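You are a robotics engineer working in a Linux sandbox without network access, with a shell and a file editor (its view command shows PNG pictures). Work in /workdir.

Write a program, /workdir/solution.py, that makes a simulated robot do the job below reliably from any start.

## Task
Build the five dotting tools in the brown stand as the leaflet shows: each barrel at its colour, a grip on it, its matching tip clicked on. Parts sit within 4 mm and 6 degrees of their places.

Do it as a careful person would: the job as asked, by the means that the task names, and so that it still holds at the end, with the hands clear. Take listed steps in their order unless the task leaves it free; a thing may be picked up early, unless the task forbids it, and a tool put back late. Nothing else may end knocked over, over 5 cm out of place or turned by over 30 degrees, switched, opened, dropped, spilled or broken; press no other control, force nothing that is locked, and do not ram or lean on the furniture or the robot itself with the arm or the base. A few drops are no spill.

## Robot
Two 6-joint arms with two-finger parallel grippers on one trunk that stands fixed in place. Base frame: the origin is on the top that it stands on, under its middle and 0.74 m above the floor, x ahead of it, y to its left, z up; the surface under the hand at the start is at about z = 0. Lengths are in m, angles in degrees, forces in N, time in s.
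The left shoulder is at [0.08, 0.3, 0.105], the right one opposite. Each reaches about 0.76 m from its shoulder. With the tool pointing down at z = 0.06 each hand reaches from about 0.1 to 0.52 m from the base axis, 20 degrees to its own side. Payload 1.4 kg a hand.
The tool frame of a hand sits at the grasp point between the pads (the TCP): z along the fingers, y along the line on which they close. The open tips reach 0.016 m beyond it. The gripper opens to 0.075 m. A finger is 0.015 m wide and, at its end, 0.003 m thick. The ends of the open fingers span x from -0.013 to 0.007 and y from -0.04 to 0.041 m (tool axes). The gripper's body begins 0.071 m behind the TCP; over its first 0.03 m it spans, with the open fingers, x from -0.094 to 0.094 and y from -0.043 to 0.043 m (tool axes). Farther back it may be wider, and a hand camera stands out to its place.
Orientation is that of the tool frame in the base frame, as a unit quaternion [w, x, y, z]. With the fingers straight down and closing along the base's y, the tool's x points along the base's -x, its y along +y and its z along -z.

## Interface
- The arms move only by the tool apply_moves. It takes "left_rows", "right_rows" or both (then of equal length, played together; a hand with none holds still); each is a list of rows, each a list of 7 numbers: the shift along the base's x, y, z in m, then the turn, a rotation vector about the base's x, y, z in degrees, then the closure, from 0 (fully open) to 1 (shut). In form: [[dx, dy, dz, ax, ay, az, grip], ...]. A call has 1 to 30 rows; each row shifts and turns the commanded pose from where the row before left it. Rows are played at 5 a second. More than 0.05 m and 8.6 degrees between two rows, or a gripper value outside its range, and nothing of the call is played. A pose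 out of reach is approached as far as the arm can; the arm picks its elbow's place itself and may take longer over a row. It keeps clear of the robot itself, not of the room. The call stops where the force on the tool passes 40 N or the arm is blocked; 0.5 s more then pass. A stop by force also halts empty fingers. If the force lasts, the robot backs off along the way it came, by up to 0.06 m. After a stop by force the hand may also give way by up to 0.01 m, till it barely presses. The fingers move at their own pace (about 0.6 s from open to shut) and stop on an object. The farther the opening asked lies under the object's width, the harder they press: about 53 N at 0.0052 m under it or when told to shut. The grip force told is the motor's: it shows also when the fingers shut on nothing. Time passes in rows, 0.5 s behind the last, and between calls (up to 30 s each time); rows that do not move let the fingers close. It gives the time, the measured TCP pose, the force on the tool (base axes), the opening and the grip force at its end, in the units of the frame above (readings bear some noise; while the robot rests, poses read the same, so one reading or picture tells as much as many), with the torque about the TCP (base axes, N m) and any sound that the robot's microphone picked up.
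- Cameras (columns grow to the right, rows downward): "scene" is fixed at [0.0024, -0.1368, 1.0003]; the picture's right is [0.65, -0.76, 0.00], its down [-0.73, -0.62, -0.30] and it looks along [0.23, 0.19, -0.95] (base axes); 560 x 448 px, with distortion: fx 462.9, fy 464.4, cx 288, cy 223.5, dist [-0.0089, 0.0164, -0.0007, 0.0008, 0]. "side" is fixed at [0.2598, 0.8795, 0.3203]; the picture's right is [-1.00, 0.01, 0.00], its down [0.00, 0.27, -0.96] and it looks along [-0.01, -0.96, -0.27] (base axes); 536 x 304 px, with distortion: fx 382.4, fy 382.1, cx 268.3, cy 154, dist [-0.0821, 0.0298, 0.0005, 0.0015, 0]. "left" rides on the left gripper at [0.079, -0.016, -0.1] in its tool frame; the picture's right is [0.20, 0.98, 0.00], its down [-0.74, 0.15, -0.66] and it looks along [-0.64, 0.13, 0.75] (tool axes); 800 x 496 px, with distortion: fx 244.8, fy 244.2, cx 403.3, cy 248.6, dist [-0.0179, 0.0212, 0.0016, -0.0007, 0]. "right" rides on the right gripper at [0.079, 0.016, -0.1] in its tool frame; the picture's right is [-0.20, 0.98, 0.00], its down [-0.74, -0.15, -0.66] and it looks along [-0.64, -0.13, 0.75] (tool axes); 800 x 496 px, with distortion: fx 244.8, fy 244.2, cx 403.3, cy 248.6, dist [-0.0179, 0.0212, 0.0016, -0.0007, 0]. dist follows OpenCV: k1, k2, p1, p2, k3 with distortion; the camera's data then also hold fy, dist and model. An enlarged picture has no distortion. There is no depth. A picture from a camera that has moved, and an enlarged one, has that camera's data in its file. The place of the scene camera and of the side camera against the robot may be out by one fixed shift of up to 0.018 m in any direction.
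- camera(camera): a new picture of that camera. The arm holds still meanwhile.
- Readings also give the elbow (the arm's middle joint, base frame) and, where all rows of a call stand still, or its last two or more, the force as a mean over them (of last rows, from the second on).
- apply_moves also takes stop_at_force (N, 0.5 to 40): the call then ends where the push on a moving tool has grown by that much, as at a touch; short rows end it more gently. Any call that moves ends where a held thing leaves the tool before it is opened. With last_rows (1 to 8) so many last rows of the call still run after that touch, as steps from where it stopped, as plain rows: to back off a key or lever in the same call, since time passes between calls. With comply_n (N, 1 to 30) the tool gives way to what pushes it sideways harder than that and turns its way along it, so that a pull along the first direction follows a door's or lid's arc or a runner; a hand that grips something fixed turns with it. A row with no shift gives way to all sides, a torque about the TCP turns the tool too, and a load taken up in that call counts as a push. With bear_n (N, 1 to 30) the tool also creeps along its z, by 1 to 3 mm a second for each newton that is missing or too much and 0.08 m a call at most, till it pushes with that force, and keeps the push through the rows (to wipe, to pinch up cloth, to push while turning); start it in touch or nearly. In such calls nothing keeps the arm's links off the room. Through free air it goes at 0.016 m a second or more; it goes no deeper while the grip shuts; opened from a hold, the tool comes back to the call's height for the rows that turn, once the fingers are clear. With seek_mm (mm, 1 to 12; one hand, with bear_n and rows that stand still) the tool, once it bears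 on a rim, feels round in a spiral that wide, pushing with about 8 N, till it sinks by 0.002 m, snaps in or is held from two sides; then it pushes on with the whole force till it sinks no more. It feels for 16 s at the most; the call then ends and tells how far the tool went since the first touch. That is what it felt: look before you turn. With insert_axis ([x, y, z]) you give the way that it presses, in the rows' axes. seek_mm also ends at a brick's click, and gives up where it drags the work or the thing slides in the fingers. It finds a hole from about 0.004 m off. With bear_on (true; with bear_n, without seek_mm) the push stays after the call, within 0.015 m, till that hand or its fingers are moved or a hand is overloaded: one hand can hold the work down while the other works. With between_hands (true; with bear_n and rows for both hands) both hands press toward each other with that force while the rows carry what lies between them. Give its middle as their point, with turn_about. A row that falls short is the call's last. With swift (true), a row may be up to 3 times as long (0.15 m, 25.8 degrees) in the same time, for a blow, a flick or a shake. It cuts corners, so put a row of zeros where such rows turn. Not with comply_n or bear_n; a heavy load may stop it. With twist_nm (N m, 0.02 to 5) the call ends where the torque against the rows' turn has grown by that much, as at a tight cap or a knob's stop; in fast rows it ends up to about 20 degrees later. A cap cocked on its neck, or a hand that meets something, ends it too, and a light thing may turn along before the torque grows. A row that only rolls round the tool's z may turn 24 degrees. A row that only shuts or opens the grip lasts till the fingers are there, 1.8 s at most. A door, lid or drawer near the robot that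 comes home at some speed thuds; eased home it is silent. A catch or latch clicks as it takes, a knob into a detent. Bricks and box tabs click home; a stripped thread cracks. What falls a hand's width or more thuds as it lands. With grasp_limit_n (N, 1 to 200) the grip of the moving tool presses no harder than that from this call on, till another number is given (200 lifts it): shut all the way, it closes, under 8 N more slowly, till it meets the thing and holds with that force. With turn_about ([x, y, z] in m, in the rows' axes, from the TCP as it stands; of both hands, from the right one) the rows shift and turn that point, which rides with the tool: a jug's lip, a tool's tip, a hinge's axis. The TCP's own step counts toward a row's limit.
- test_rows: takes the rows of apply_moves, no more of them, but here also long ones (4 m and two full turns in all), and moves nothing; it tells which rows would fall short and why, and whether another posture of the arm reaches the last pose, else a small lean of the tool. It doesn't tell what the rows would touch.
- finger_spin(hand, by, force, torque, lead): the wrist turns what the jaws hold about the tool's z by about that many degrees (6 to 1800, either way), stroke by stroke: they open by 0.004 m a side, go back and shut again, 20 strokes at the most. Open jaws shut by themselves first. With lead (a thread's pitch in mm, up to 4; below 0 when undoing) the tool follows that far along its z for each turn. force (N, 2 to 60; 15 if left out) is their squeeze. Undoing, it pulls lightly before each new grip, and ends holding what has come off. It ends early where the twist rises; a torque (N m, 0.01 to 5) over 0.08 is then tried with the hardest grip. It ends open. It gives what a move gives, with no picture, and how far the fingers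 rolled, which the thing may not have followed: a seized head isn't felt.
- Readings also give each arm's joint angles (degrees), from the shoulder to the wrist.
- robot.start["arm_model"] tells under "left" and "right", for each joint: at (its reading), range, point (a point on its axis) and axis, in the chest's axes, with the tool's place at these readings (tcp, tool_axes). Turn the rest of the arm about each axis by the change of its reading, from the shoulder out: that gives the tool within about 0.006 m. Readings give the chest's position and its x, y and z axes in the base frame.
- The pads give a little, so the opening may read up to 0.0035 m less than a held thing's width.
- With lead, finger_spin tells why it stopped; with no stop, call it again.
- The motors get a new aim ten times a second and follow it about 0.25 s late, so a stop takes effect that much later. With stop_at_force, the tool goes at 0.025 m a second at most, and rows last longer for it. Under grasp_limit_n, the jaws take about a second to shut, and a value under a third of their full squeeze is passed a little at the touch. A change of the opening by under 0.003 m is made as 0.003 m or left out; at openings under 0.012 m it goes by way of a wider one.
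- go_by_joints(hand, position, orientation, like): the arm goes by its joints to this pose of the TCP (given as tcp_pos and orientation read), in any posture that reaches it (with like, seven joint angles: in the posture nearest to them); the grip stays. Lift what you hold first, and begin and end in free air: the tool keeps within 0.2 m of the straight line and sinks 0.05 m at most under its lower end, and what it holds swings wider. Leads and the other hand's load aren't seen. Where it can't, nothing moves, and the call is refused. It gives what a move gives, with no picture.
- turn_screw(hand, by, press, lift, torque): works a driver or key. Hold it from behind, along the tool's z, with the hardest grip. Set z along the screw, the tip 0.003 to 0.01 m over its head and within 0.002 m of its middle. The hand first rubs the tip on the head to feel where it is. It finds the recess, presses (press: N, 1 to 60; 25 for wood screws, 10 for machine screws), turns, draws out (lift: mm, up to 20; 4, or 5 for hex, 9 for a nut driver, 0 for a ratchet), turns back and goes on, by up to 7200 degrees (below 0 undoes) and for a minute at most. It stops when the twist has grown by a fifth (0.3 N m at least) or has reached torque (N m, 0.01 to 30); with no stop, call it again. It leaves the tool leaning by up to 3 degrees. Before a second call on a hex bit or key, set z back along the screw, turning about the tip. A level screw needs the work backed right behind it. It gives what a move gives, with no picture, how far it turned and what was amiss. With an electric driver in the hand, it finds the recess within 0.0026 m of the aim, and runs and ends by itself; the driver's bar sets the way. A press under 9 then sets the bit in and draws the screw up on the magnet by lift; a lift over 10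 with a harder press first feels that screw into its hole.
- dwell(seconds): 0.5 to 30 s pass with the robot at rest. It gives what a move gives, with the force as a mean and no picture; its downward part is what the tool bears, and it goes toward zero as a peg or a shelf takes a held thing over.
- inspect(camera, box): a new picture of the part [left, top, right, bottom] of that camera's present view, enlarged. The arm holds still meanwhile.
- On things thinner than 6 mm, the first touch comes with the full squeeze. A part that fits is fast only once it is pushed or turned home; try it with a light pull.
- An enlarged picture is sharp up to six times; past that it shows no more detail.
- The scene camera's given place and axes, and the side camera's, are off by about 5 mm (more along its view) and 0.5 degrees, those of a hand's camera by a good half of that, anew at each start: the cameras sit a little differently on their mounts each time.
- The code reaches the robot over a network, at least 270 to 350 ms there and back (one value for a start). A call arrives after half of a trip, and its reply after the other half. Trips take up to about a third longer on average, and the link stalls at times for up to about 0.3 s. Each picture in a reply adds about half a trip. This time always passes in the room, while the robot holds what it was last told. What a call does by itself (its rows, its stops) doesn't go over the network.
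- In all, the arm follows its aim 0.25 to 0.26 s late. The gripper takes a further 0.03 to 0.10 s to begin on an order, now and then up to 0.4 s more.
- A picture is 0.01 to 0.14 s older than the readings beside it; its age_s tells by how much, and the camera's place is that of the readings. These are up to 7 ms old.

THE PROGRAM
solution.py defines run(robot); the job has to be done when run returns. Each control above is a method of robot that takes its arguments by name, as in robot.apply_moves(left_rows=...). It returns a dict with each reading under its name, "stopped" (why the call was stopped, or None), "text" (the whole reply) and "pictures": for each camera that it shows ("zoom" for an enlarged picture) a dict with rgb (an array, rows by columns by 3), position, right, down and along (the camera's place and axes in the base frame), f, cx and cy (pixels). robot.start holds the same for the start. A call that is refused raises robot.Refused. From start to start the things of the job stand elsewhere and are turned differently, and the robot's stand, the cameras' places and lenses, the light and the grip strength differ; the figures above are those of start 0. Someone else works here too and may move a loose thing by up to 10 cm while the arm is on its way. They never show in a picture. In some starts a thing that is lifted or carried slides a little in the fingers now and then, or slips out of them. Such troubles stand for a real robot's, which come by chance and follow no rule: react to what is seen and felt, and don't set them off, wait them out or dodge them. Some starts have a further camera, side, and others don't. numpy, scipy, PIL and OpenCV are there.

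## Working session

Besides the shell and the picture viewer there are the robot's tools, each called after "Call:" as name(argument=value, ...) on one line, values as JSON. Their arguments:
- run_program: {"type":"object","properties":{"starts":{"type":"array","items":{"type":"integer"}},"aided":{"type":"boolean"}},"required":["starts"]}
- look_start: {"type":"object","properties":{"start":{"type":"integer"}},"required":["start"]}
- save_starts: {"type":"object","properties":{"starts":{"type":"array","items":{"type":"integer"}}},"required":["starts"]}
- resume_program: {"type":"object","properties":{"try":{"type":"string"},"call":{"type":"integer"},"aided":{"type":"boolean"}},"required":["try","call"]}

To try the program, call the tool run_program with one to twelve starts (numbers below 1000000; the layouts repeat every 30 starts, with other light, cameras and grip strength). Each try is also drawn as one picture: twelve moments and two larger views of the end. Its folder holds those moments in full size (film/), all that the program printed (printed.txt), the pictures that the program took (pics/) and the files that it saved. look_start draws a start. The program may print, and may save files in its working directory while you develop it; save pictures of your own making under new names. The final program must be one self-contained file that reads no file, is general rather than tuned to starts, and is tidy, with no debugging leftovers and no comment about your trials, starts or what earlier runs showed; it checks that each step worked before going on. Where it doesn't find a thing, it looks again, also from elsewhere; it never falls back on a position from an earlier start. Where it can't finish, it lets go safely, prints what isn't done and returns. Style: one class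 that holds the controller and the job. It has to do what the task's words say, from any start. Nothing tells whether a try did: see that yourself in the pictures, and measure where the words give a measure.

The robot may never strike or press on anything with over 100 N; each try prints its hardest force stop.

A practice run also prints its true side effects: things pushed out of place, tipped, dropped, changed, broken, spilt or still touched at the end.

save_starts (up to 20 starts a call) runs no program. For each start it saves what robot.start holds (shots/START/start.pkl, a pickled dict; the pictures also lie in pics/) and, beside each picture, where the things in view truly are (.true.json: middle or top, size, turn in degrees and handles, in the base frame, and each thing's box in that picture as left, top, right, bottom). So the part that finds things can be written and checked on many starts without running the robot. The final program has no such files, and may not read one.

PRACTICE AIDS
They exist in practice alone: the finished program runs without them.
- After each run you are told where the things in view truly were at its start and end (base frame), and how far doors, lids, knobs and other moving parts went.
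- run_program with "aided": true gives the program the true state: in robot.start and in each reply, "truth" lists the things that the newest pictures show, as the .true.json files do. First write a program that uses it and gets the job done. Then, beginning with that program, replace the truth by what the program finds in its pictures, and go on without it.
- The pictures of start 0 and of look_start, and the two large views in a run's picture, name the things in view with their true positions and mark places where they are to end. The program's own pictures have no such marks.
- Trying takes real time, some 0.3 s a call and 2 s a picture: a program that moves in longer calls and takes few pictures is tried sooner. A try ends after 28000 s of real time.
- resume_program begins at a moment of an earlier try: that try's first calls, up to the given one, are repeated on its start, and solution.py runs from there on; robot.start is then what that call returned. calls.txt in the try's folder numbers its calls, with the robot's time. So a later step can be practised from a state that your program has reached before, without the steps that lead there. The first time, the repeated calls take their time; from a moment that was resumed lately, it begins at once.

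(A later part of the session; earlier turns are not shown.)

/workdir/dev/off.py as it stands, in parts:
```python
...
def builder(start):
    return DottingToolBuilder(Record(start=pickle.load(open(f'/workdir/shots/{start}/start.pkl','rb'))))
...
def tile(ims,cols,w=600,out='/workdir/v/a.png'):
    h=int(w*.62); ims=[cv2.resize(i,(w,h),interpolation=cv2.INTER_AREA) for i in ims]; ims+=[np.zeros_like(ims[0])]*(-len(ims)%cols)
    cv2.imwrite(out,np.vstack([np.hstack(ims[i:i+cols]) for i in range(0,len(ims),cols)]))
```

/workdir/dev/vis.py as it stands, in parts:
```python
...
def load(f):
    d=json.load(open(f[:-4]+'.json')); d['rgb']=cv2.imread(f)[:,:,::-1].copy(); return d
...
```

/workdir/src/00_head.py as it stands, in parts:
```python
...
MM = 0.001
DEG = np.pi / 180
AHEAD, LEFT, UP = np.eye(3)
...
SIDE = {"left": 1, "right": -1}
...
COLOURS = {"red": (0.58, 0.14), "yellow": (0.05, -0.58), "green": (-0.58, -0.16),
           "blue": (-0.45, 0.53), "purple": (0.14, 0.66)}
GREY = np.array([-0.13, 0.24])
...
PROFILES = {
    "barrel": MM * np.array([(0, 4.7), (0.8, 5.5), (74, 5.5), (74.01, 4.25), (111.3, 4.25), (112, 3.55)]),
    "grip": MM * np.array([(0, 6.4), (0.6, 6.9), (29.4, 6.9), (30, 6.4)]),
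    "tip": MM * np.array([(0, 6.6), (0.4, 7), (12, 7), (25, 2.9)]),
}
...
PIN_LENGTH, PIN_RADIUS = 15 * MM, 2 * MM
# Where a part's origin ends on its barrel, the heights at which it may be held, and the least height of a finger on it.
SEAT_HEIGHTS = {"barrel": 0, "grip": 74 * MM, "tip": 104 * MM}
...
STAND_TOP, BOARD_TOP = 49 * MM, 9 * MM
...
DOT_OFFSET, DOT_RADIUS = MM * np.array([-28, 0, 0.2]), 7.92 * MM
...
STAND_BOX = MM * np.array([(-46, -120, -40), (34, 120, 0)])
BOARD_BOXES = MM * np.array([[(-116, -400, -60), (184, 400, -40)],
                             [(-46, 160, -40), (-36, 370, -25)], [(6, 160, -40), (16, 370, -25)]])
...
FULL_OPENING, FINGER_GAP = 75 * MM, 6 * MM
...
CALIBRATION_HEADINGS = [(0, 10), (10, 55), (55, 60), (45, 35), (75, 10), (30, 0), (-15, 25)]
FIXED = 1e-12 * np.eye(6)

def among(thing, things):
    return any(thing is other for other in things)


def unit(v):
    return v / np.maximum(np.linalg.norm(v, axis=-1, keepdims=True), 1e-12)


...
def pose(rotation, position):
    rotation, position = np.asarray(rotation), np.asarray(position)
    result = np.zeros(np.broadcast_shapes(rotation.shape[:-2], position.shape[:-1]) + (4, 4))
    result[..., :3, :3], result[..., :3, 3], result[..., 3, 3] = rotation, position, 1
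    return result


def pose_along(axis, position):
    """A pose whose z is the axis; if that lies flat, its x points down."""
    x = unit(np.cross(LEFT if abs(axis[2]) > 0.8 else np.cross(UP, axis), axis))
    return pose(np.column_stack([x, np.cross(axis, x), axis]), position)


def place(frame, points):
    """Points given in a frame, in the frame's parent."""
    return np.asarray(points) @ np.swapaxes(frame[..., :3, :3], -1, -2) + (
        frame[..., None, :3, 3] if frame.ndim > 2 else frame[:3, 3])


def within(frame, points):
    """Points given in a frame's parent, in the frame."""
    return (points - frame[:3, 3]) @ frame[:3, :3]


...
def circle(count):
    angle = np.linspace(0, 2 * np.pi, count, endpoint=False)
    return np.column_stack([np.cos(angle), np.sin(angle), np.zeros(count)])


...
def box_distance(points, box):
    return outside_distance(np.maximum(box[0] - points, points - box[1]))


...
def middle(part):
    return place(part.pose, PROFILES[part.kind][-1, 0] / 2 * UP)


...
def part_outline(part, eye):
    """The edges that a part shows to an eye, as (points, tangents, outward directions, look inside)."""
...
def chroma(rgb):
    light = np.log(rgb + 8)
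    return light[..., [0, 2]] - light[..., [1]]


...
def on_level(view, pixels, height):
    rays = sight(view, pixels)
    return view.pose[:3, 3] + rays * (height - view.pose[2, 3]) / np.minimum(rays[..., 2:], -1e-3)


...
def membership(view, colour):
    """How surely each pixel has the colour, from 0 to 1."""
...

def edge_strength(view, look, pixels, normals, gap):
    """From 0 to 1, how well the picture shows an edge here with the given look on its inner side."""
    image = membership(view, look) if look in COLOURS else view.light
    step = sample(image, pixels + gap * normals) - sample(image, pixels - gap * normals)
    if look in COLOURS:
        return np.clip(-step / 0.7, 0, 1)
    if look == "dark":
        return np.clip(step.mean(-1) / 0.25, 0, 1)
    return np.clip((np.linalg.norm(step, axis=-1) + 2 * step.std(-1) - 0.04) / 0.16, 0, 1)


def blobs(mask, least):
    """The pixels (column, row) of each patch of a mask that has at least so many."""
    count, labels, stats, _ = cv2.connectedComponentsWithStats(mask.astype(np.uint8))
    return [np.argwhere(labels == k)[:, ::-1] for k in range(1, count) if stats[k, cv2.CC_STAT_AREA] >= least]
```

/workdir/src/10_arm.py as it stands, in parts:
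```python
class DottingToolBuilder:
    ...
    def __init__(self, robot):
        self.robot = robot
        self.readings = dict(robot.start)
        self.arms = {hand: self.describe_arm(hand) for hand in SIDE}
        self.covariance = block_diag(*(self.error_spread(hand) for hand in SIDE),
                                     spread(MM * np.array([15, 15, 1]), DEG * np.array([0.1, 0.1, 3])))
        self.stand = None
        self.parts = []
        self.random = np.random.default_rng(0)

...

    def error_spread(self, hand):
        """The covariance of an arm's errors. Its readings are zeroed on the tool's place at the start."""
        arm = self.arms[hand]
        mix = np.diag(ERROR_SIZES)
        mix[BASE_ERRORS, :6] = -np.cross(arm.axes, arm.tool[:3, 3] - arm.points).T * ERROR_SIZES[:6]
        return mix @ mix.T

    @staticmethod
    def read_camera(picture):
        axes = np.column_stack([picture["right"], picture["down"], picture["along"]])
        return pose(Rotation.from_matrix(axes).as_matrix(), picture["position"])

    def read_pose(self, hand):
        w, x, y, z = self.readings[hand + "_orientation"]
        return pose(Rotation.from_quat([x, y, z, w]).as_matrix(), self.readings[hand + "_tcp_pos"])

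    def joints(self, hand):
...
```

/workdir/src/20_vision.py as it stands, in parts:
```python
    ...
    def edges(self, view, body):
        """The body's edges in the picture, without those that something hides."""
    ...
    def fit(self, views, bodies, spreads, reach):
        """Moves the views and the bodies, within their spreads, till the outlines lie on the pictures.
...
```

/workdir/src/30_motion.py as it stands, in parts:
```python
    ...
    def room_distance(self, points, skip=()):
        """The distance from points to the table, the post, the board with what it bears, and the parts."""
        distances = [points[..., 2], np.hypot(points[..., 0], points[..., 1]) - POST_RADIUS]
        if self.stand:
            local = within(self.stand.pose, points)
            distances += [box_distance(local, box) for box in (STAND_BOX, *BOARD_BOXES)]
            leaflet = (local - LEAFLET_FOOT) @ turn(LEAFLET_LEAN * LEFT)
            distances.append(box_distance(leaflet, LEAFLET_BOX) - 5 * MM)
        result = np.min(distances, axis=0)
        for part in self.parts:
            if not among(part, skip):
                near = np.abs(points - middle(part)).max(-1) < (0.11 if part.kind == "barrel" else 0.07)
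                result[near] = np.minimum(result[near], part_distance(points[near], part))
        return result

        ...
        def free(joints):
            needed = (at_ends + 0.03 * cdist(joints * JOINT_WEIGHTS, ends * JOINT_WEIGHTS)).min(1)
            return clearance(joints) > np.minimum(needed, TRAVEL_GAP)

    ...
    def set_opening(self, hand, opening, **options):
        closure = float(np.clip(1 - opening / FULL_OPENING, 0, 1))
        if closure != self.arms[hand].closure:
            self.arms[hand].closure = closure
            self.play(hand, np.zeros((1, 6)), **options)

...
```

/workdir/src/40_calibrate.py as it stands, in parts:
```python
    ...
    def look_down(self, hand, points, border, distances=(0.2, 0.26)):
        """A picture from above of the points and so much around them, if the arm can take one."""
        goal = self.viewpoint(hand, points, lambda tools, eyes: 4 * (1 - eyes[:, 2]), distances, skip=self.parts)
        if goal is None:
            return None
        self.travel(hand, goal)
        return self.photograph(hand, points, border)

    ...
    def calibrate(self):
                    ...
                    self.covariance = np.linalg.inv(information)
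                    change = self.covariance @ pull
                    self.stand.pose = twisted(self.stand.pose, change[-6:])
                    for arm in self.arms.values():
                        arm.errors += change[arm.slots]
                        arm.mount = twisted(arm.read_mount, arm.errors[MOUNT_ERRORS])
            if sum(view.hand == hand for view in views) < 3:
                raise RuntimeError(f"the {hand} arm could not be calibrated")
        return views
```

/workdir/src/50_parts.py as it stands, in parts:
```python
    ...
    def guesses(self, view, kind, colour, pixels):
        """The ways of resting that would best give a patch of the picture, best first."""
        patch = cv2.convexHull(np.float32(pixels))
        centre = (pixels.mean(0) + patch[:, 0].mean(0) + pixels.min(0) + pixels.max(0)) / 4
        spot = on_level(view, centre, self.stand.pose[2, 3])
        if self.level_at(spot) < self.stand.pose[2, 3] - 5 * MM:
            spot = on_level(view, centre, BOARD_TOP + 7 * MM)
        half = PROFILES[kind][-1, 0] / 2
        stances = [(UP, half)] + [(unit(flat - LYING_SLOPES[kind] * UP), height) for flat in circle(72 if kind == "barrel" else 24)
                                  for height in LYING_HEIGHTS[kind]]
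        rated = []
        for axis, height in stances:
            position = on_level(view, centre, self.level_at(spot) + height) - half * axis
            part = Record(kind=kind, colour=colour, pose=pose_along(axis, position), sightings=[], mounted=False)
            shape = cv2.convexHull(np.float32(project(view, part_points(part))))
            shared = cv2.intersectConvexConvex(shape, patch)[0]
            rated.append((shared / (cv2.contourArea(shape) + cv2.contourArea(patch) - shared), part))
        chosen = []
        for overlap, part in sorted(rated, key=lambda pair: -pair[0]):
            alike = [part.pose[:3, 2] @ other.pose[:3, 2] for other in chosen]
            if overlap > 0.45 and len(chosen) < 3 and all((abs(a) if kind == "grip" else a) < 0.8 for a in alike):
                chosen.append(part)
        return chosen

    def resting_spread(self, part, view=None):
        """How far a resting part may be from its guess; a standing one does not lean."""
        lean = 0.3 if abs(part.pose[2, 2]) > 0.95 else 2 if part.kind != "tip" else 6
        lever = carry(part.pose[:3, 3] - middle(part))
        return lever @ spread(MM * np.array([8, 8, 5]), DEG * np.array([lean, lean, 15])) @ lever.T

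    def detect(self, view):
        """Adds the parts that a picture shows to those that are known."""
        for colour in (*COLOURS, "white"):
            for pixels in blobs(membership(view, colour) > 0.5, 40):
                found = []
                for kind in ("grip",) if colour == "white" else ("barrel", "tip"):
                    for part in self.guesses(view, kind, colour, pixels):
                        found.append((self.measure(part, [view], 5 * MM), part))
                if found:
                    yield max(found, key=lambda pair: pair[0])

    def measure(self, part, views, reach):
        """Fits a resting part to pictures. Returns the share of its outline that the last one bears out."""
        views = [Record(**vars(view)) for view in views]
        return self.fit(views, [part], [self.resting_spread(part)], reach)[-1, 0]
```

```bash
cd /workdir/dev && cat >> off.py <<'E'
def state(run,st,name='state'):
    b=builder(st); b.__dict__.update(pickle.load(open(f'/workdir/runs/{run}_start{st}/{name}.pkl','rb')))
    for v in getattr(b,'views',[]):
        v.rgb=v.rgb.astype('f'); v.light=np.log(v.rgb+8); v.chroma=chroma(v.rgb)-np.float32(b.arms[v.hand].wood); v.members={}
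    return b
def truth(st):
    T={}
    for f in glob.glob(f'/workdir/shots/{st}/pics/*.true.json'):
        for t in json.load(open(f))['things']: T[(t['name'],tuple(t['centre']))]=t
    return list(T.values())
def truepart(t):
    n=t['name']; kind=[k for k in PROFILES if k in n][0]; col=n.split()[0]
    ti=t['tilt']*DEG; y=(t['yaw']-(90 if kind=='barrel' else 0))*DEG
    ax=np.array([np.sin(ti)*np.cos(y),np.sin(ti)*np.sin(y),np.cos(ti)])
    return Record(kind=kind,colour=col,sightings=[],mounted=False,pose=pose_along(ax,t['centre']-ax*t['size'][2]/2))
def trueparts(st): return [truepart(t) for t in truth(st) if any(k in t['name'] for k in PROFILES)]
E
cat > d1.py <<'E'
from off import *
ims=[]
for st,k in ((19,1),(19,2),(6,3),(0,3),(20,2),(5,1)):
    b=state('011',st); v=b.views[k]
    c=v.chroma; s=(c@np.float32(unit(GREY)))
    bg=cv2.medianBlur(np.clip(s*300+100,0,255).astype('uint8'),101).astype('f'); s2=s-(bg-100)/300
    ims+=[v.rgb[:,:,::-1].astype('uint8')]+[cv2.applyColorMap(np.clip(x*500+64,0,255).astype('uint8'),cv2.COLORMAP_TURBO) for x in (s,s2)]
tile(ims,3,520)
E
python3 d1.py
```

```text
(no output)
```

View /workdir/v/a.png

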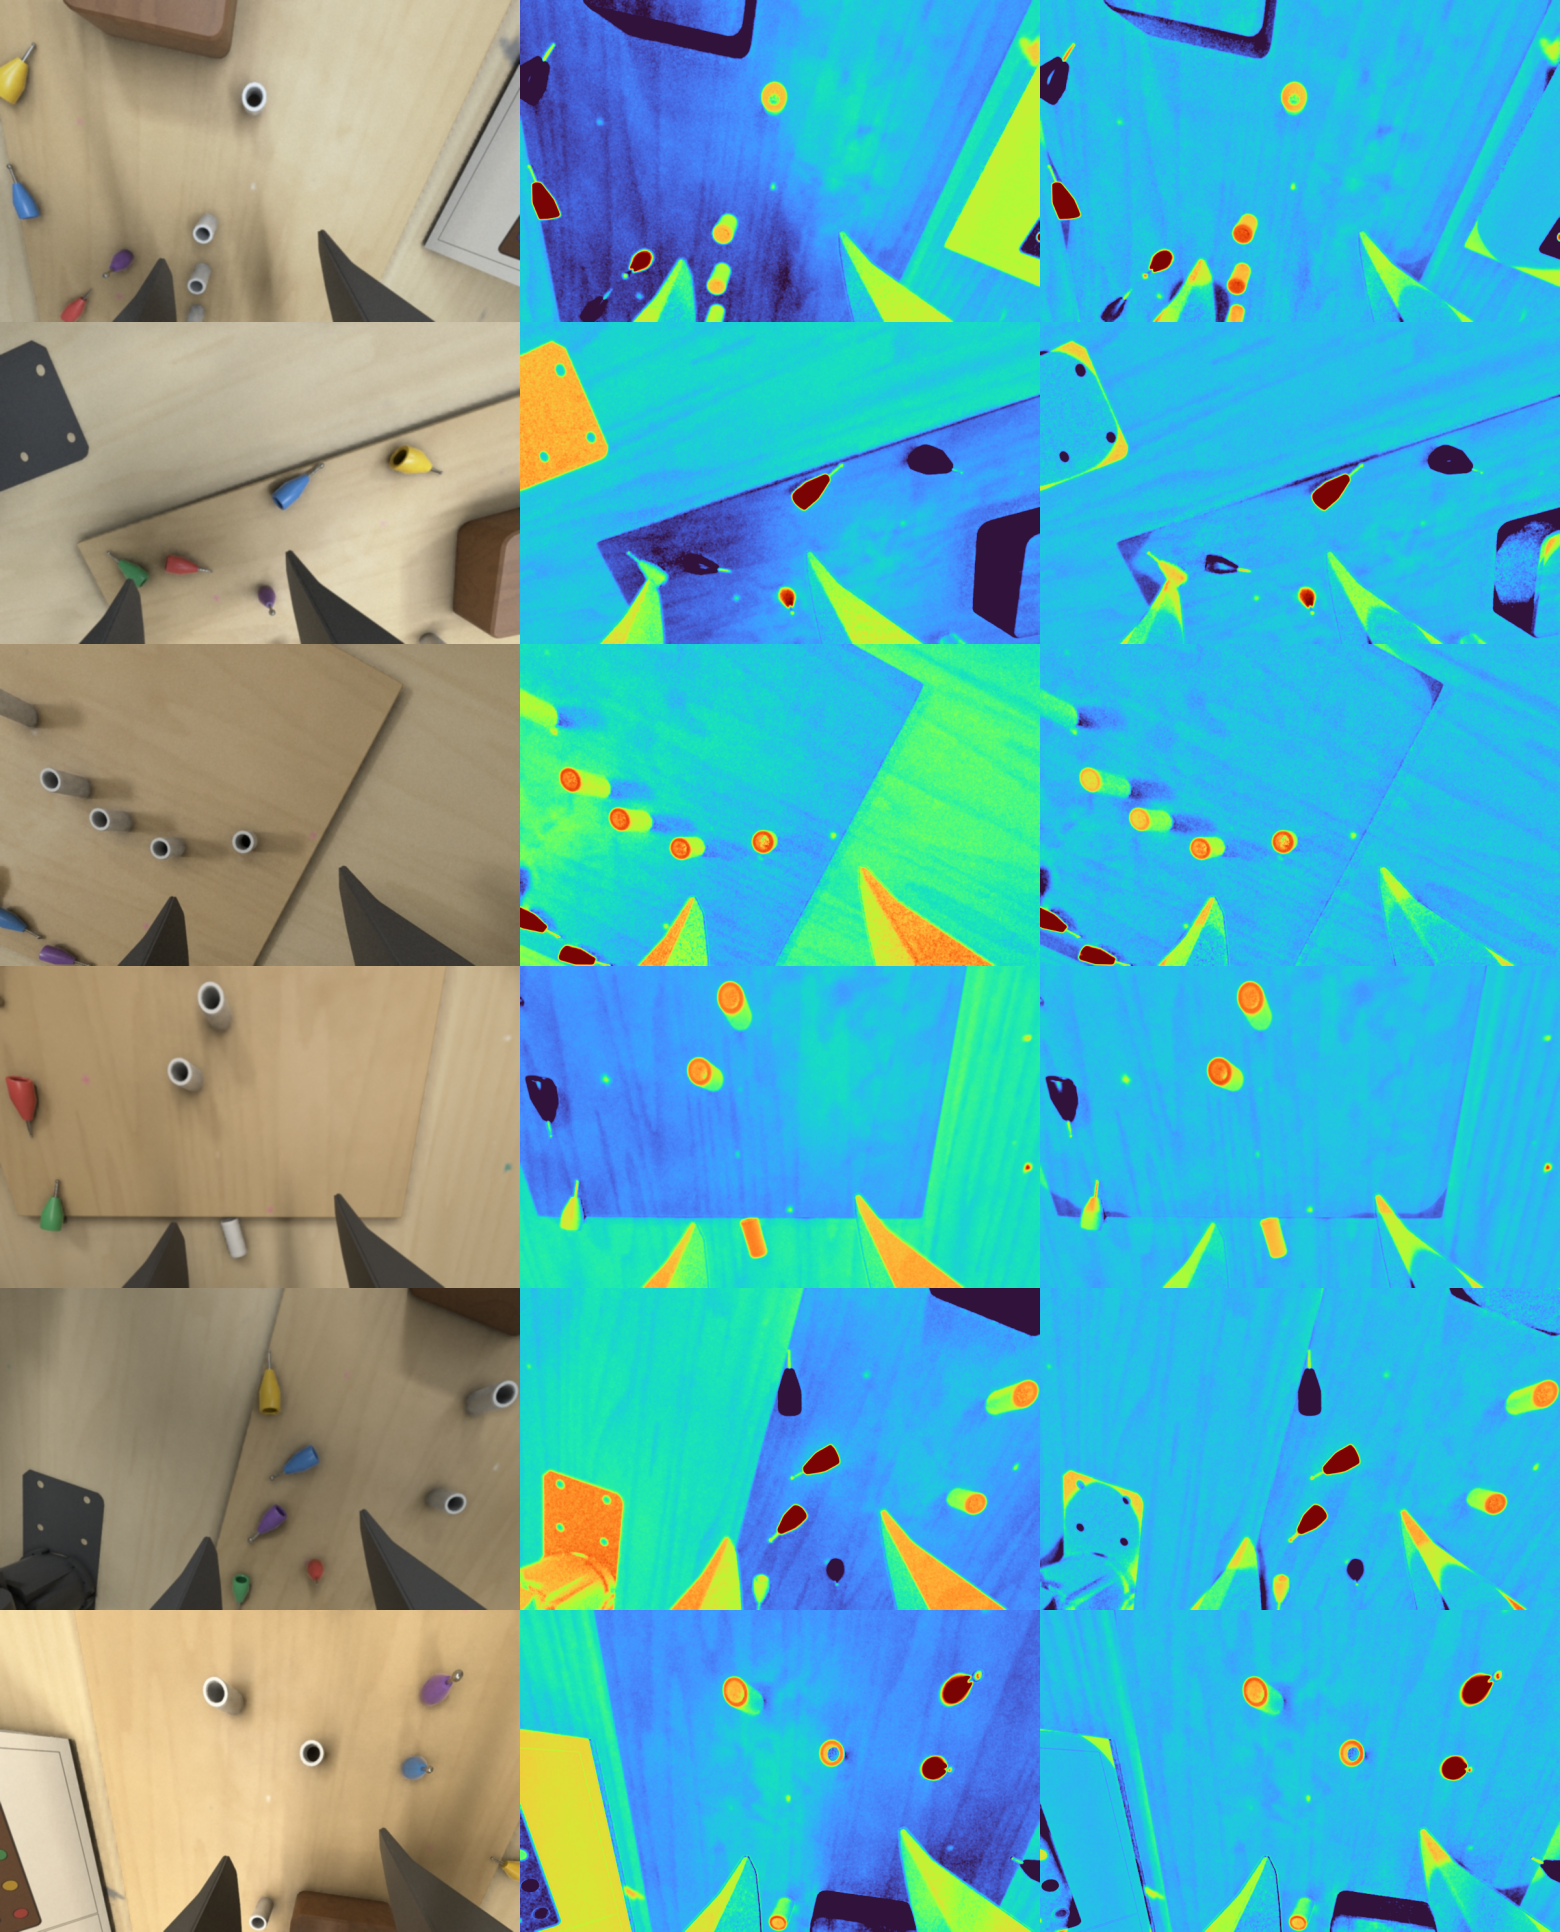

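```bash
cd /workdir && python3 - <<'E'
p='src/00_head.py'; s=open(p).read()
s=s.replace('''# Where a part's origin ends''','''# How a lying part slopes, and how high its middle then is: a barrel lies on the board or in the rack.
LYING_SLOPES = {"barrel": 0, "grip": 0, "tip": 0.22}
LYING_HEIGHTS = {"barrel": (5.5 * MM, 15 * MM), "grip": (7 * MM,), "tip": (6.7 * MM,)}
# Where a part's origin ends''')
s=s.replace('''def edge_strength(''','''def patches(view, colour):
    """The pixels of each patch of a colour. White is what is greyer than its surroundings and not dark."""
    if colour in COLOURS:
        return blobs(membership(view, colour) > 0.5, 40)
    greyness = np.uint8(np.clip(view.chroma @ np.float32(unit(GREY)) * 300 + 100, 0, 255))
    lead = (np.float32(greyness) - cv2.medianBlur(greyness, 101)) / 300
    coloured = np.maximum.reduce([membership(view, name) for name in COLOURS]) > 0.5
    green = view.rgb[..., 1]
    possible = (cv2.dilate(np.uint8(coloured), np.ones((7, 7))) == 0) & (green > 0.45 * np.median(green))
    return [pixels for least in (0.07, 0.13) for pixels in blobs(possible & (lead > least), 120)]


def edge_strength(''')
s=s.replace('DEG * np.array([0.1, 0.1, 3])','DEG * np.array([0.05, 0.05, 3])')
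s=s.replace('FIXED = 1e-12','''# Spots to look at for parts, from the stand's first place; the first ones are where the parts are laid out.
SEARCH_SPOTS = MM * np.array([(0, 265), (-100, -130), (50, -200), (-100, -260), (50, -350), (-100, -390),
                              (-110, 30), (-110, 180), (110, 80), (110, -70), (130, 260), (0, 420), (-130, 340),
                              (0, -490), (150, -450), (160, -270), (0, 0), (-200, -100), (-200, 100)])
LAID_OUT_SPOTS = 6
FIXED = 1e-12''')
open(p,'w').write(s)
p='src/10_arm.py'; s=open(p).read()
s=s.replace('DEG * np.array([0.1, 0.1, 3])','DEG * np.array([0.05, 0.05, 3])').replace("        self.stand = None\n","        self.stand = self.board = None\n")
open(p,'w').write(s)
p='src/30_motion.py'; s=open(p).read()
s=s.replace('''            local = within(self.stand.pose, points)
            distances += [box_distance(local, box) for box in (STAND_BOX, *BOARD_BOXES)]
''','''            distances.append(box_distance(within(self.stand.pose, points), STAND_BOX))
            local = within(self.stand.pose if self.board is None else self.board, points)
            distances += [box_distance(local, box) for box in BOARD_BOXES]
''')
open(p,'w').write(s)
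p='src/40_calibrate.py'; s=open(p).read()
s=s.replace("        return views\n","        self.board = self.stand.pose\n")
open(p,'w').write(s)
p='src/50_parts.py'; s=open(p).read()
a=s.index('    def detect(')
s=s[:a]+'''    def measure(self, part, views, reach):
        """Fits a resting part to pictures. Returns the share of its outline that the last one bears out."""
        views = [Record(**vars(view)) for view in views]
        support = self.fit(views, [part], [self.resting_spread(part)], reach)[-1, 0]
        shown = sum(len(edge.points) for edge in self.edges(views[-1], part))
        whole = sum(len(edge[0]) for edge in part_outline(part, views[-1].pose[:3, 3]))
        return support * min(1, shown / whole / 0.7)

    def detect(self, view):
        """Adds the loose parts that a picture shows to those that are known."""
        dots = place(self.stand.pose, [hole + DOT_OFFSET for hole in self.stand.holes.values()])
        known, self.parts = self.parts, [part for part in self.parts if not self.is_loose(part)]
        found = []
        for colour in (*COLOURS, "white"):
            kinds = [kind for kind in PROFILES if (kind == "grip") == (colour == "white")
                     and (kind == "grip" or not any((p.kind, p.colour) == (kind, colour) for p in self.parts))]
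            for pixels in patches(view, colour):
                spot = on_level(view, pixels.mean(0), dots[0, 2])
                if np.linalg.norm(dots - spot, axis=1).min() > 4 * MM and within(self.board, spot)[0] < 0.25:
                    for part in (guess for kind in kinds for guess in self.guesses(view, kind, colour, pixels)):
                        part.quality, part.sighting = self.measure(part, [view], 5 * MM), view
                        found += [part] if part.quality > 0.55 else []
        for part in sorted(found + [part for part in known if self.is_loose(part)], key=lambda part: -part.quality):
            if not any(np.linalg.norm(middle(part) - middle(other)) < 11 * MM
                       or part.kind != "grip" and (part.kind, part.colour) == (other.kind, other.colour)
                       for other in self.parts):
                self.parts.append(part)

    def is_loose(self, part):
        return not part.mounted and not among(part, [arm.held for arm in self.arms.values()])

    def loose_parts(self, kind, colour):
        return [part for part in self.parts
                if self.is_loose(part) and part.kind == kind and part.colour in (colour, "white")]

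    def forget(self, part):
        self.parts = [other for other in self.parts if other is not part]

    def scan(self, spot, radius=0.1):
        """Looks for parts around a spot with the nearer hand that is free."""
        points = spot * (1, 1, 0) + BOARD_TOP * UP + radius * circle(6)
        for hand in sorted(self.arms, key=lambda hand: -SIDE[hand] * (spot[1] - 0.02)):
            if not self.arms[hand].held:
                self.set_opening(hand, FULL_OPENING)
                view = self.look_down(hand, points, 25 * MM)
                if view:
                    return self.detect(view)

    def search(self, kind, colour, near):
        """The loose parts that can serve; if none is known, looks near a point and then everywhere."""
        spots = place(self.board, np.pad(SEARCH_SPOTS, ((0, 0), (0, 1))))
        spots = [near, *sorted(spots, key=lambda spot: np.linalg.norm(spot - near))]
        for spot in spots:
            if self.loose_parts(kind, colour):
                break
            self.scan(spot + np.r_[self.random.uniform(-0.02, 0.02, 2), 0])
        return self.loose_parts(kind, colour)
'''
s=s.replace("sightings=[], mounted=False","mounted=False").replace("def resting_spread(self, part, view=None):","@staticmethod\n    def resting_spread(part):")
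open(p,'w').write(s)
E
cd dev; cat > d2.py <<'E'
from off import *
for st in (0,19,5,6,20):
    b=state('011',st); b.board=b.stand.pose; t=time.time()
    for v in b.views: b.detect(v)
    T=trueparts(st); print(st,len(b.parts),len(T),round(time.time()-t,1))
    for p in b.parts:
        q=min(T,key=lambda q:np.linalg.norm(middle(q)-middle(p)))
        d=(middle(p)-middle(q))*1000; an=np.degrees(np.arccos(np.clip(p.pose[:3,2]@q.pose[:3,2],-1,1)))
        if np.abs(d).max()>2.5 or an>4 or p.quality<.8 or (p.kind,p.colour)!=(q.kind,q.colour): print('  ',p.kind,p.colour,round(p.quality,2),middle(p)*1000,d,round(an,1),q.kind,q.colour)
E
python3 d2.py
```

```text
0 16 15 5.2
   tip red 1.0 [ 229.7  -257.6    13.35] [-6.05  0.32 -2.12] 1.6 tip red
   tip green 1.0 [ 229.07 -336.36   14.88] [-4.28 -0.21 -0.47] 1.6 tip green
   tip blue 1.0 [ 176.55 -144.32    2.62] [-14.22  -3.58  -3.72] 81.1 tip blue
   tip purple 1.0 [ 228.01 -180.33   14.11] [-3.35 -1.69 -2.19] 1.6 tip purple
   tip yellow 1.0 [ 214.04 -125.95   11.87] [-4.33 -1.14 -3.59] 6.2 tip yellow
   grip white 1.0 [ 345.76 -164.55   17.89] [-2.24 -1.55 -6.11] 0.1 grip white
   grip white 1.0 [ 366.09 -216.44   17.86] [-1.91 -2.44 -6.14] 0.1 grip white
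   grip white 0.99 [ 374.47 -132.23   16.14] [-1.53 -1.23 -7.86] 0.1 grip white
   grip white 0.96 [ 343.22 -245.16   19.24] [-4.78  1.84 -4.76] 0.3 grip white
   grip white 0.94 [ 364.99 -357.55    2.73] [-5.01  0.45 -4.27] 90.3 grip white
   barrel yellow 0.93 [315.73 406.17  23.08] [-3.27 -0.83 -0.92] 0.9 barrel yellow
   barrel blue 0.91 [315.37 364.72  21.23] [-3.63 -0.28 -2.77] 0.6 barrel blue
   barrel green 0.89 [315.11 238.43  21.8 ] [-3.89 -0.57 -2.2 ] 0.5 barrel green
   barrel purple 0.87 [315.16 280.32  22.04] [-3.84 -0.68 -1.96] 0.3 barrel purple
   barrel red 0.85 [315.22 322.26  22.46] [-3.78 -0.74 -1.54] 0.6 barrel red
   grip white 0.77 [ 351.81 -241.18    7.46] [  3.81   5.82 -16.54] 90.9 grip white
19 15 15 4.8
   grip white 1.0 [297.65 -64.42  19.67] [-0.35 -1.42 -4.33] 0.1 grip white
   tip blue 1.0 [158.72 -76.82  10.69] [-0.96 -5.49 -4.65] 5.0 tip blue
   tip green 1.0 [ 182.76 -206.63   15.32] [ 0.62 -3.37 -0.03] 0.5 tip green
   grip white 0.99 [ 278.2  -241.55   20.91] [-0.8  -2.55 -3.09] 0.1 grip white
   grip white 0.96 [316.8   21.56  17.72] [-0.2   0.56 -6.28] 0.1 grip white
   barrel blue 0.92 [265.97 465.28  23.61] [-3.03  0.28 -0.39] 0.4 barrel blue
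   barrel yellow 0.9 [265.94 507.3   23.85] [-3.06  0.3  -0.15] 0.4 barrel yellow
   tip purple 0.88 [ 230.98 -108.     15.75] [-2.02 -3.   -5.75] 0.0 tip purple
   barrel purple 0.88 [266.22 381.13  23.83] [-2.78  0.13 -0.17] 0.3 barrel purple
   barrel red 0.87 [266.14 423.26  23.91] [-2.86  0.26 -0.09] 0.1 barrel red
   grip white 0.82 [ 296.82 -148.26   21.08] [-1.18 -1.26 -2.92] 0.0 grip white
   grip white 0.64 [ 291.23 -243.31    8.3 ] [ 12.23  -4.31 -15.7 ] 90.0 grip white
5 17 15 4.8
   tip green 1.0 [ 241.25 -299.05   12.98] [-4.41 -0.49 -2.37] 1.3 tip green
   grip white 1.0 [ 296.84 -164.24   20.05] [-1.16 -1.24 -3.95] 0.0 grip white
   tip yellow 0.98 [ 133.58 -106.71    5.09] [-1.2  -5.51 -3.12] 19.0 tip yellow
   tip red 0.98 [ 171.47 -237.22   12.94] [-4.81 -5.45 -2.52] 40.0 tip red
   tip purple 0.97 [ 233.63 -209.59   18.65] [ 0.63 -4.59 -2.85] 0.0 tip purple
   barrel green 0.9 [265.56 237.4   22.85] [-3.44 -1.6  -1.15] 0.2 barrel green
   barrel red 0.87 [266.05 321.95  22.18] [-2.95 -1.05 -1.82] 0.5 barrel red
   barrel purple 0.87 [265.88 279.73  22.46] [-3.12 -1.27 -1.54] 0.4 barrel purple
   barrel yellow 0.73 [263.37 406.05  22.89] [-5.63 -0.95 -1.11] 2.1 barrel yellow
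   barrel blue 0.65 [258.97 364.64  21.27] [-10.03  -0.36  -2.73] 1.8 barrel blue
   grip white 0.64 [ 303.88 -252.12    7.98] [  5.88  -5.12 -16.02] 88.5 grip white
   grip white 0.6 [328.15 -40.36  14.41] [ 5.15  1.64 -9.59] 89.4 grip white
   grip white 0.58 [ 229.63 -164.58   17.41] [-3.37 -1.58 -4.59] 0.1 tip blue
6 18 15 4.9
   tip blue 1.0 [ 227.17 -239.43   14.79] [-3.49  1.9  -0.55] 3.6 tip blue
   grip white 1.0 [ 383.29 -222.69   20.16] [-1.71  2.31 -3.84] 0.0 grip white
   tip purple 1.0 [ 215.78 -291.22   13.94] [-2.09 -3.61 -2.36] 2.3 tip purple
   tip green 0.97 [ 247.91 -451.75    9.28] [-0.59 -6.41  0.84] 92.6 tip green
   barrel yellow 0.93 [316.33 307.03  23.17] [-2.67  0.03 -0.83] 1.1 barrel yellow
   grip white 0.93 [ 375.44 -391.05   19.38] [ 0.44  2.95 -4.62] 0.1 grip white
   barrel blue 0.92 [316.02 265.62  21.24] [-2.98  0.62 -2.76] 0.6 barrel blue
   barrel purple 0.92 [315.94 181.47  20.78] [-3.06  0.47 -3.22] 0.3 barrel purple
   barrel green 0.9 [316.09 139.44  20.94] [-2.91  0.44 -3.06] 0.7 barrel green
   tip red 0.88 [ 181.26 -377.07    4.64] [-11.17   3.45  -3.68] 85.2 tip red
   grip white 0.88 [ 347.78 -343.75   21.58] [-0.22  3.25 -2.42] 0.0 grip white
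   barrel red 0.87 [316.13 223.32  21.95] [-2.87  0.32 -2.05] 0.7 barrel red
   grip white 0.7 [ 345.39 -295.55    9.49] [ -2.61   9.45 -14.51] 92.5 grip white
   grip white 0.65 [ 354.88 -260.52   12.22] [ -2.12   9.48 -11.78] 90.4 grip white
   grip white 0.57 [ 435.31 -274.94   15.64] [ 50.31 -49.94  -8.36] 90.1 grip white
20 16 15 6.0
   tip green 1.0 [ 224.98 -237.95   13.05] [-4.13  0.76 -2.31] 3.7 tip green
   tip purple 1.0 [ 230.41 -168.87   12.33] [-4.83  2.49 -3.97] 0.8 tip purple
   grip white 1.0 [ 387.99 -258.22   18.64] [-1.01 -0.22 -5.36] 0.1 grip white
   tip blue 1.0 [ 239.95 -122.34   13.05] [-2.74 -0.36 -2.29] 2.1 tip blue
   tip yellow 1.0 [204.38 -85.39  10.38] [-3.79  0.56 -5.08] 0.8 tip yellow
   grip white 0.99 [339.29 -47.9   20.35] [-1.71  1.1  -3.65] 0.1 grip white
   grip white 0.99 [ 346.34 -112.75   20.13] [-1.66  0.25 -3.87] 0.1 grip white
   barrel blue 0.95 [316.19 414.71  22.97] [-2.81 -0.29 -1.03] 0.5 barrel blue
   barrel yellow 0.95 [316.46 456.94  23.65] [-2.54 -0.06 -0.35] 0.5 barrel yellow
   barrel green 0.95 [315.89 288.14  22.5 ] [-3.11 -0.86 -1.5 ] 0.5 barrel green
   tip red 0.94 [ 282.64 -199.98   12.72] [-0.36 -2.98 -8.78] 0.0 tip red
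   grip white 0.93 [ 343.57 -195.44   23.23] [-4.43  1.56 -0.77] 0.1 grip white
   grip white 0.93 [ 378.56 -178.83   18.93] [-1.44  1.17 -5.07] 0.1 grip white
   barrel red 0.9 [316.21 372.74  23.51] [-2.79 -0.26 -0.49] 0.3 barrel red
   barrel purple 0.88 [315.87 330.68  23.37] [-3.13 -0.32 -0.63] 0.3 barrel purple
   grip white 0.64 [ 390.55 -268.34   13.48] [  1.55 -10.34 -10.52] 90.7 grip white
```

```bash
cd /workdir && ls -la . src dev runs 2>/dev/null | head -120 && wc -l src/*.py && cat build.sh
```

```text
.:
total 100
drwxr-xr-x  9 agent agent  4096 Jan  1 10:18 .
drwxr-xr-x 22 root  root   4096 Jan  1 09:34 ..
-rwxr-xr-x  1 agent agent   180 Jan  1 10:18 build.sh
drwxr-xr-x  2 agent agent  4096 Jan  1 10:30 dev
-rwxr-xr-x  1 agent agent   606 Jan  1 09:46 m.py
drwxr-xr-x  2 agent agent  4096 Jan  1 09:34 pics
drwxr-xr-x 24 agent agent  4096 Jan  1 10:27 runs
drwxr-xr-x 32 agent agent  4096 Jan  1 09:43 shots
-rw-r--r--  1 agent agent 54706 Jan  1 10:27 solution.py
drwxr-xr-x  2 agent agent  4096 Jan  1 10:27 src
drwxr-xr-x  3 agent agent  4096 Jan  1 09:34 start0
drwxr-xr-x  2 agent agent  4096 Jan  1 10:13 v

dev:
total 3048
drwxr-xr-x 2 agent agent    4096 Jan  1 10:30 .
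drwxr-xr-x 9 agent agent    4096 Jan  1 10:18 ..
-rw-r--r-- 1 agent agent    3173 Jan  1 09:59 base.py
-rw-r--r-- 1 agent agent  104230 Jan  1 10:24 c3.pkl
-rw-r--r-- 1 agent agent    1582 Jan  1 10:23 c3.py
-rw-r--r-- 1 agent agent     614 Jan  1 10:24 c4.py
-rw-r--r-- 1 agent agent     370 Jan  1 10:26 c5.py
-rw-r--r-- 1 agent agent    1566 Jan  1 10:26 c6.py
-rw-r--r-- 1 agent agent 2876755 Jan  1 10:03 cal.pkl
-rw-r--r-- 1 agent agent    5069 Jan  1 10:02 cal.py
-rw-r--r-- 1 agent agent    1852 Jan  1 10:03 cal2.py
-rw-r--r-- 1 agent agent     640 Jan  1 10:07 col.py
-rw-r--r-- 1 agent agent    1283 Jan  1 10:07 col2.py
-rw-r--r-- 1 agent agent     414 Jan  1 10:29 d1.py
-rw-r--r-- 1 agent agent     590 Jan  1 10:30 d2.py
-rw-r--r-- 1 agent agent    1107 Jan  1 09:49 e1.py
-rw-r--r-- 1 agent agent    1057 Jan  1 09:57 e2.py
-rw-r--r-- 1 agent agent    1349 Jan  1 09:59 e3.py
-rw-r--r-- 1 agent agent    1091 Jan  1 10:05 e4.py
-rw-r--r-- 1 agent agent     332 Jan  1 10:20 f1.py
-rw-r--r-- 1 agent agent    2817 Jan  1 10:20 f2.py
-rw-r--r-- 1 agent agent     502 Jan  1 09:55 g1.py
-rw-r--r-- 1 agent agent    1145 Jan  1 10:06 g2.py
-rw-r--r-- 1 agent agent     574 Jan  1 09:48 k1.py
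-rw-r--r-- 1 agent agent    1715 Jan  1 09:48 kin.py
-rw-r--r-- 1 agent agent    2253 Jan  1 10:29 off.py
-rw-r--r-- 1 agent agent    3782 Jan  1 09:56 pnp.py
-rw-r--r-- 1 agent agent    1045 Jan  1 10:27 r1.py
-rw-r--r-- 1 agent agent     916 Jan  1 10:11 t1.py
-rw-r--r-- 1 agent agent     700 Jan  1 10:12 t2.py
-rw-r--r-- 1 agent agent    1224 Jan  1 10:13 t3.py
-rw-r--r-- 1 agent agent    1192 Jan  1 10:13 t4.py
-rw-r--r-- 1 agent agent     212 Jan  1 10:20 t5.py
-rw-r--r-- 1 agent agent    1511 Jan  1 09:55 vis.py

runs:
total 96
drwxr-xr-x 24 agent agent 4096 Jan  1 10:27 .
drwxr-xr-x  9 agent agent 4096 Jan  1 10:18 ..
drwxr-xr-x  4 agent agent 4096 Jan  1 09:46 003_start0
drwxr-xr-x  4 agent agent 4096 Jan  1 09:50 004_start0
drwxr-xr-x  4 agent agent 4096 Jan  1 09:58 005_start0
drwxr-xr-x  4 agent agent 4096 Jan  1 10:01 006_start0
drwxr-xr-x  4 agent agent 4096 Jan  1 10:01 006_start3
drwxr-xr-x  4 agent agent 4096 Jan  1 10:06 007_start0
drwxr-xr-x  4 agent agent 4096 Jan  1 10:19 008_start0
drwxr-xr-x  4 agent agent 4096 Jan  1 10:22 009_start0
drwxr-xr-x  4 agent agent 4096 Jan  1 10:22 009_start12
drwxr-xr-x  4 agent agent 4096 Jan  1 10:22 009_start19
drwxr-xr-x  4 agent agent 4096 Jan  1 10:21 009_start20
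drwxr-xr-x  4 agent agent 4096 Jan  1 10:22 009_start5
drwxr-xr-x  4 agent agent 4096 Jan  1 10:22 009_start6
drwxr-xr-x  4 agent agent 4096 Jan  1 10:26 010_start12
drwxr-xr-x  4 agent agent 4096 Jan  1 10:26 010_start19
drwxr-xr-x  4 agent agent 4096 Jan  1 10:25 010_start20
drwxr-xr-x  4 agent agent 4096 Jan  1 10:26 010_start5
drwxr-xr-x  4 agent agent 4096 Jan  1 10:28 011_start0
drwxr-xr-x  4 agent agent 4096 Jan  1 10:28 011_start19
drwxr-xr-x  4 agent agent 4096 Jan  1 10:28 011_start20
drwxr-xr-x  4 agent agent 4096 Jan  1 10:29 011_start5
drwxr-xr-x  4 agent agent 4096 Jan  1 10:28 011_start6

src:
total 80
drwxr-xr-x 2 agent agent  4096 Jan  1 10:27 .
drwxr-xr-x 9 agent agent  4096 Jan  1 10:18 ..
-rw-r--r-- 1 agent agent 17840 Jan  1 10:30 00_head.py
-rw-r--r-- 1 agent agent  7065 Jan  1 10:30 10_arm.py
-rw-r--r-- 1 agent agent  9744 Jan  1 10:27 20_vision.py
-rw-r--r-- 1 agent agent 11163 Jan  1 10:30 30_motion.py
-rw-r--r-- 1 agent agent  6542 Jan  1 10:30 40_calibrate.py
-rw-r--r-- 1 agent agent  5783 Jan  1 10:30 50_parts.py
-rw-r--r-- 1 agent agent  2843 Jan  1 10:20 90_debug.py
  371 src/00_head.py
  121 src/10_arm.py
  155 src/20_vision.py
  202 src/30_motion.py
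  109 src/40_calibrate.py
   99 src/50_parts.py
   47 src/90_debug.py
 1104 total
#!/bin/bash
# build.sh [tail files...]
cd /workdir; cat src/[0-8]*.py "$@" > solution.py; python3 -c "import ast;ast.parse(open('/workdir/solution.py').read())"; wc -l solution.py
```

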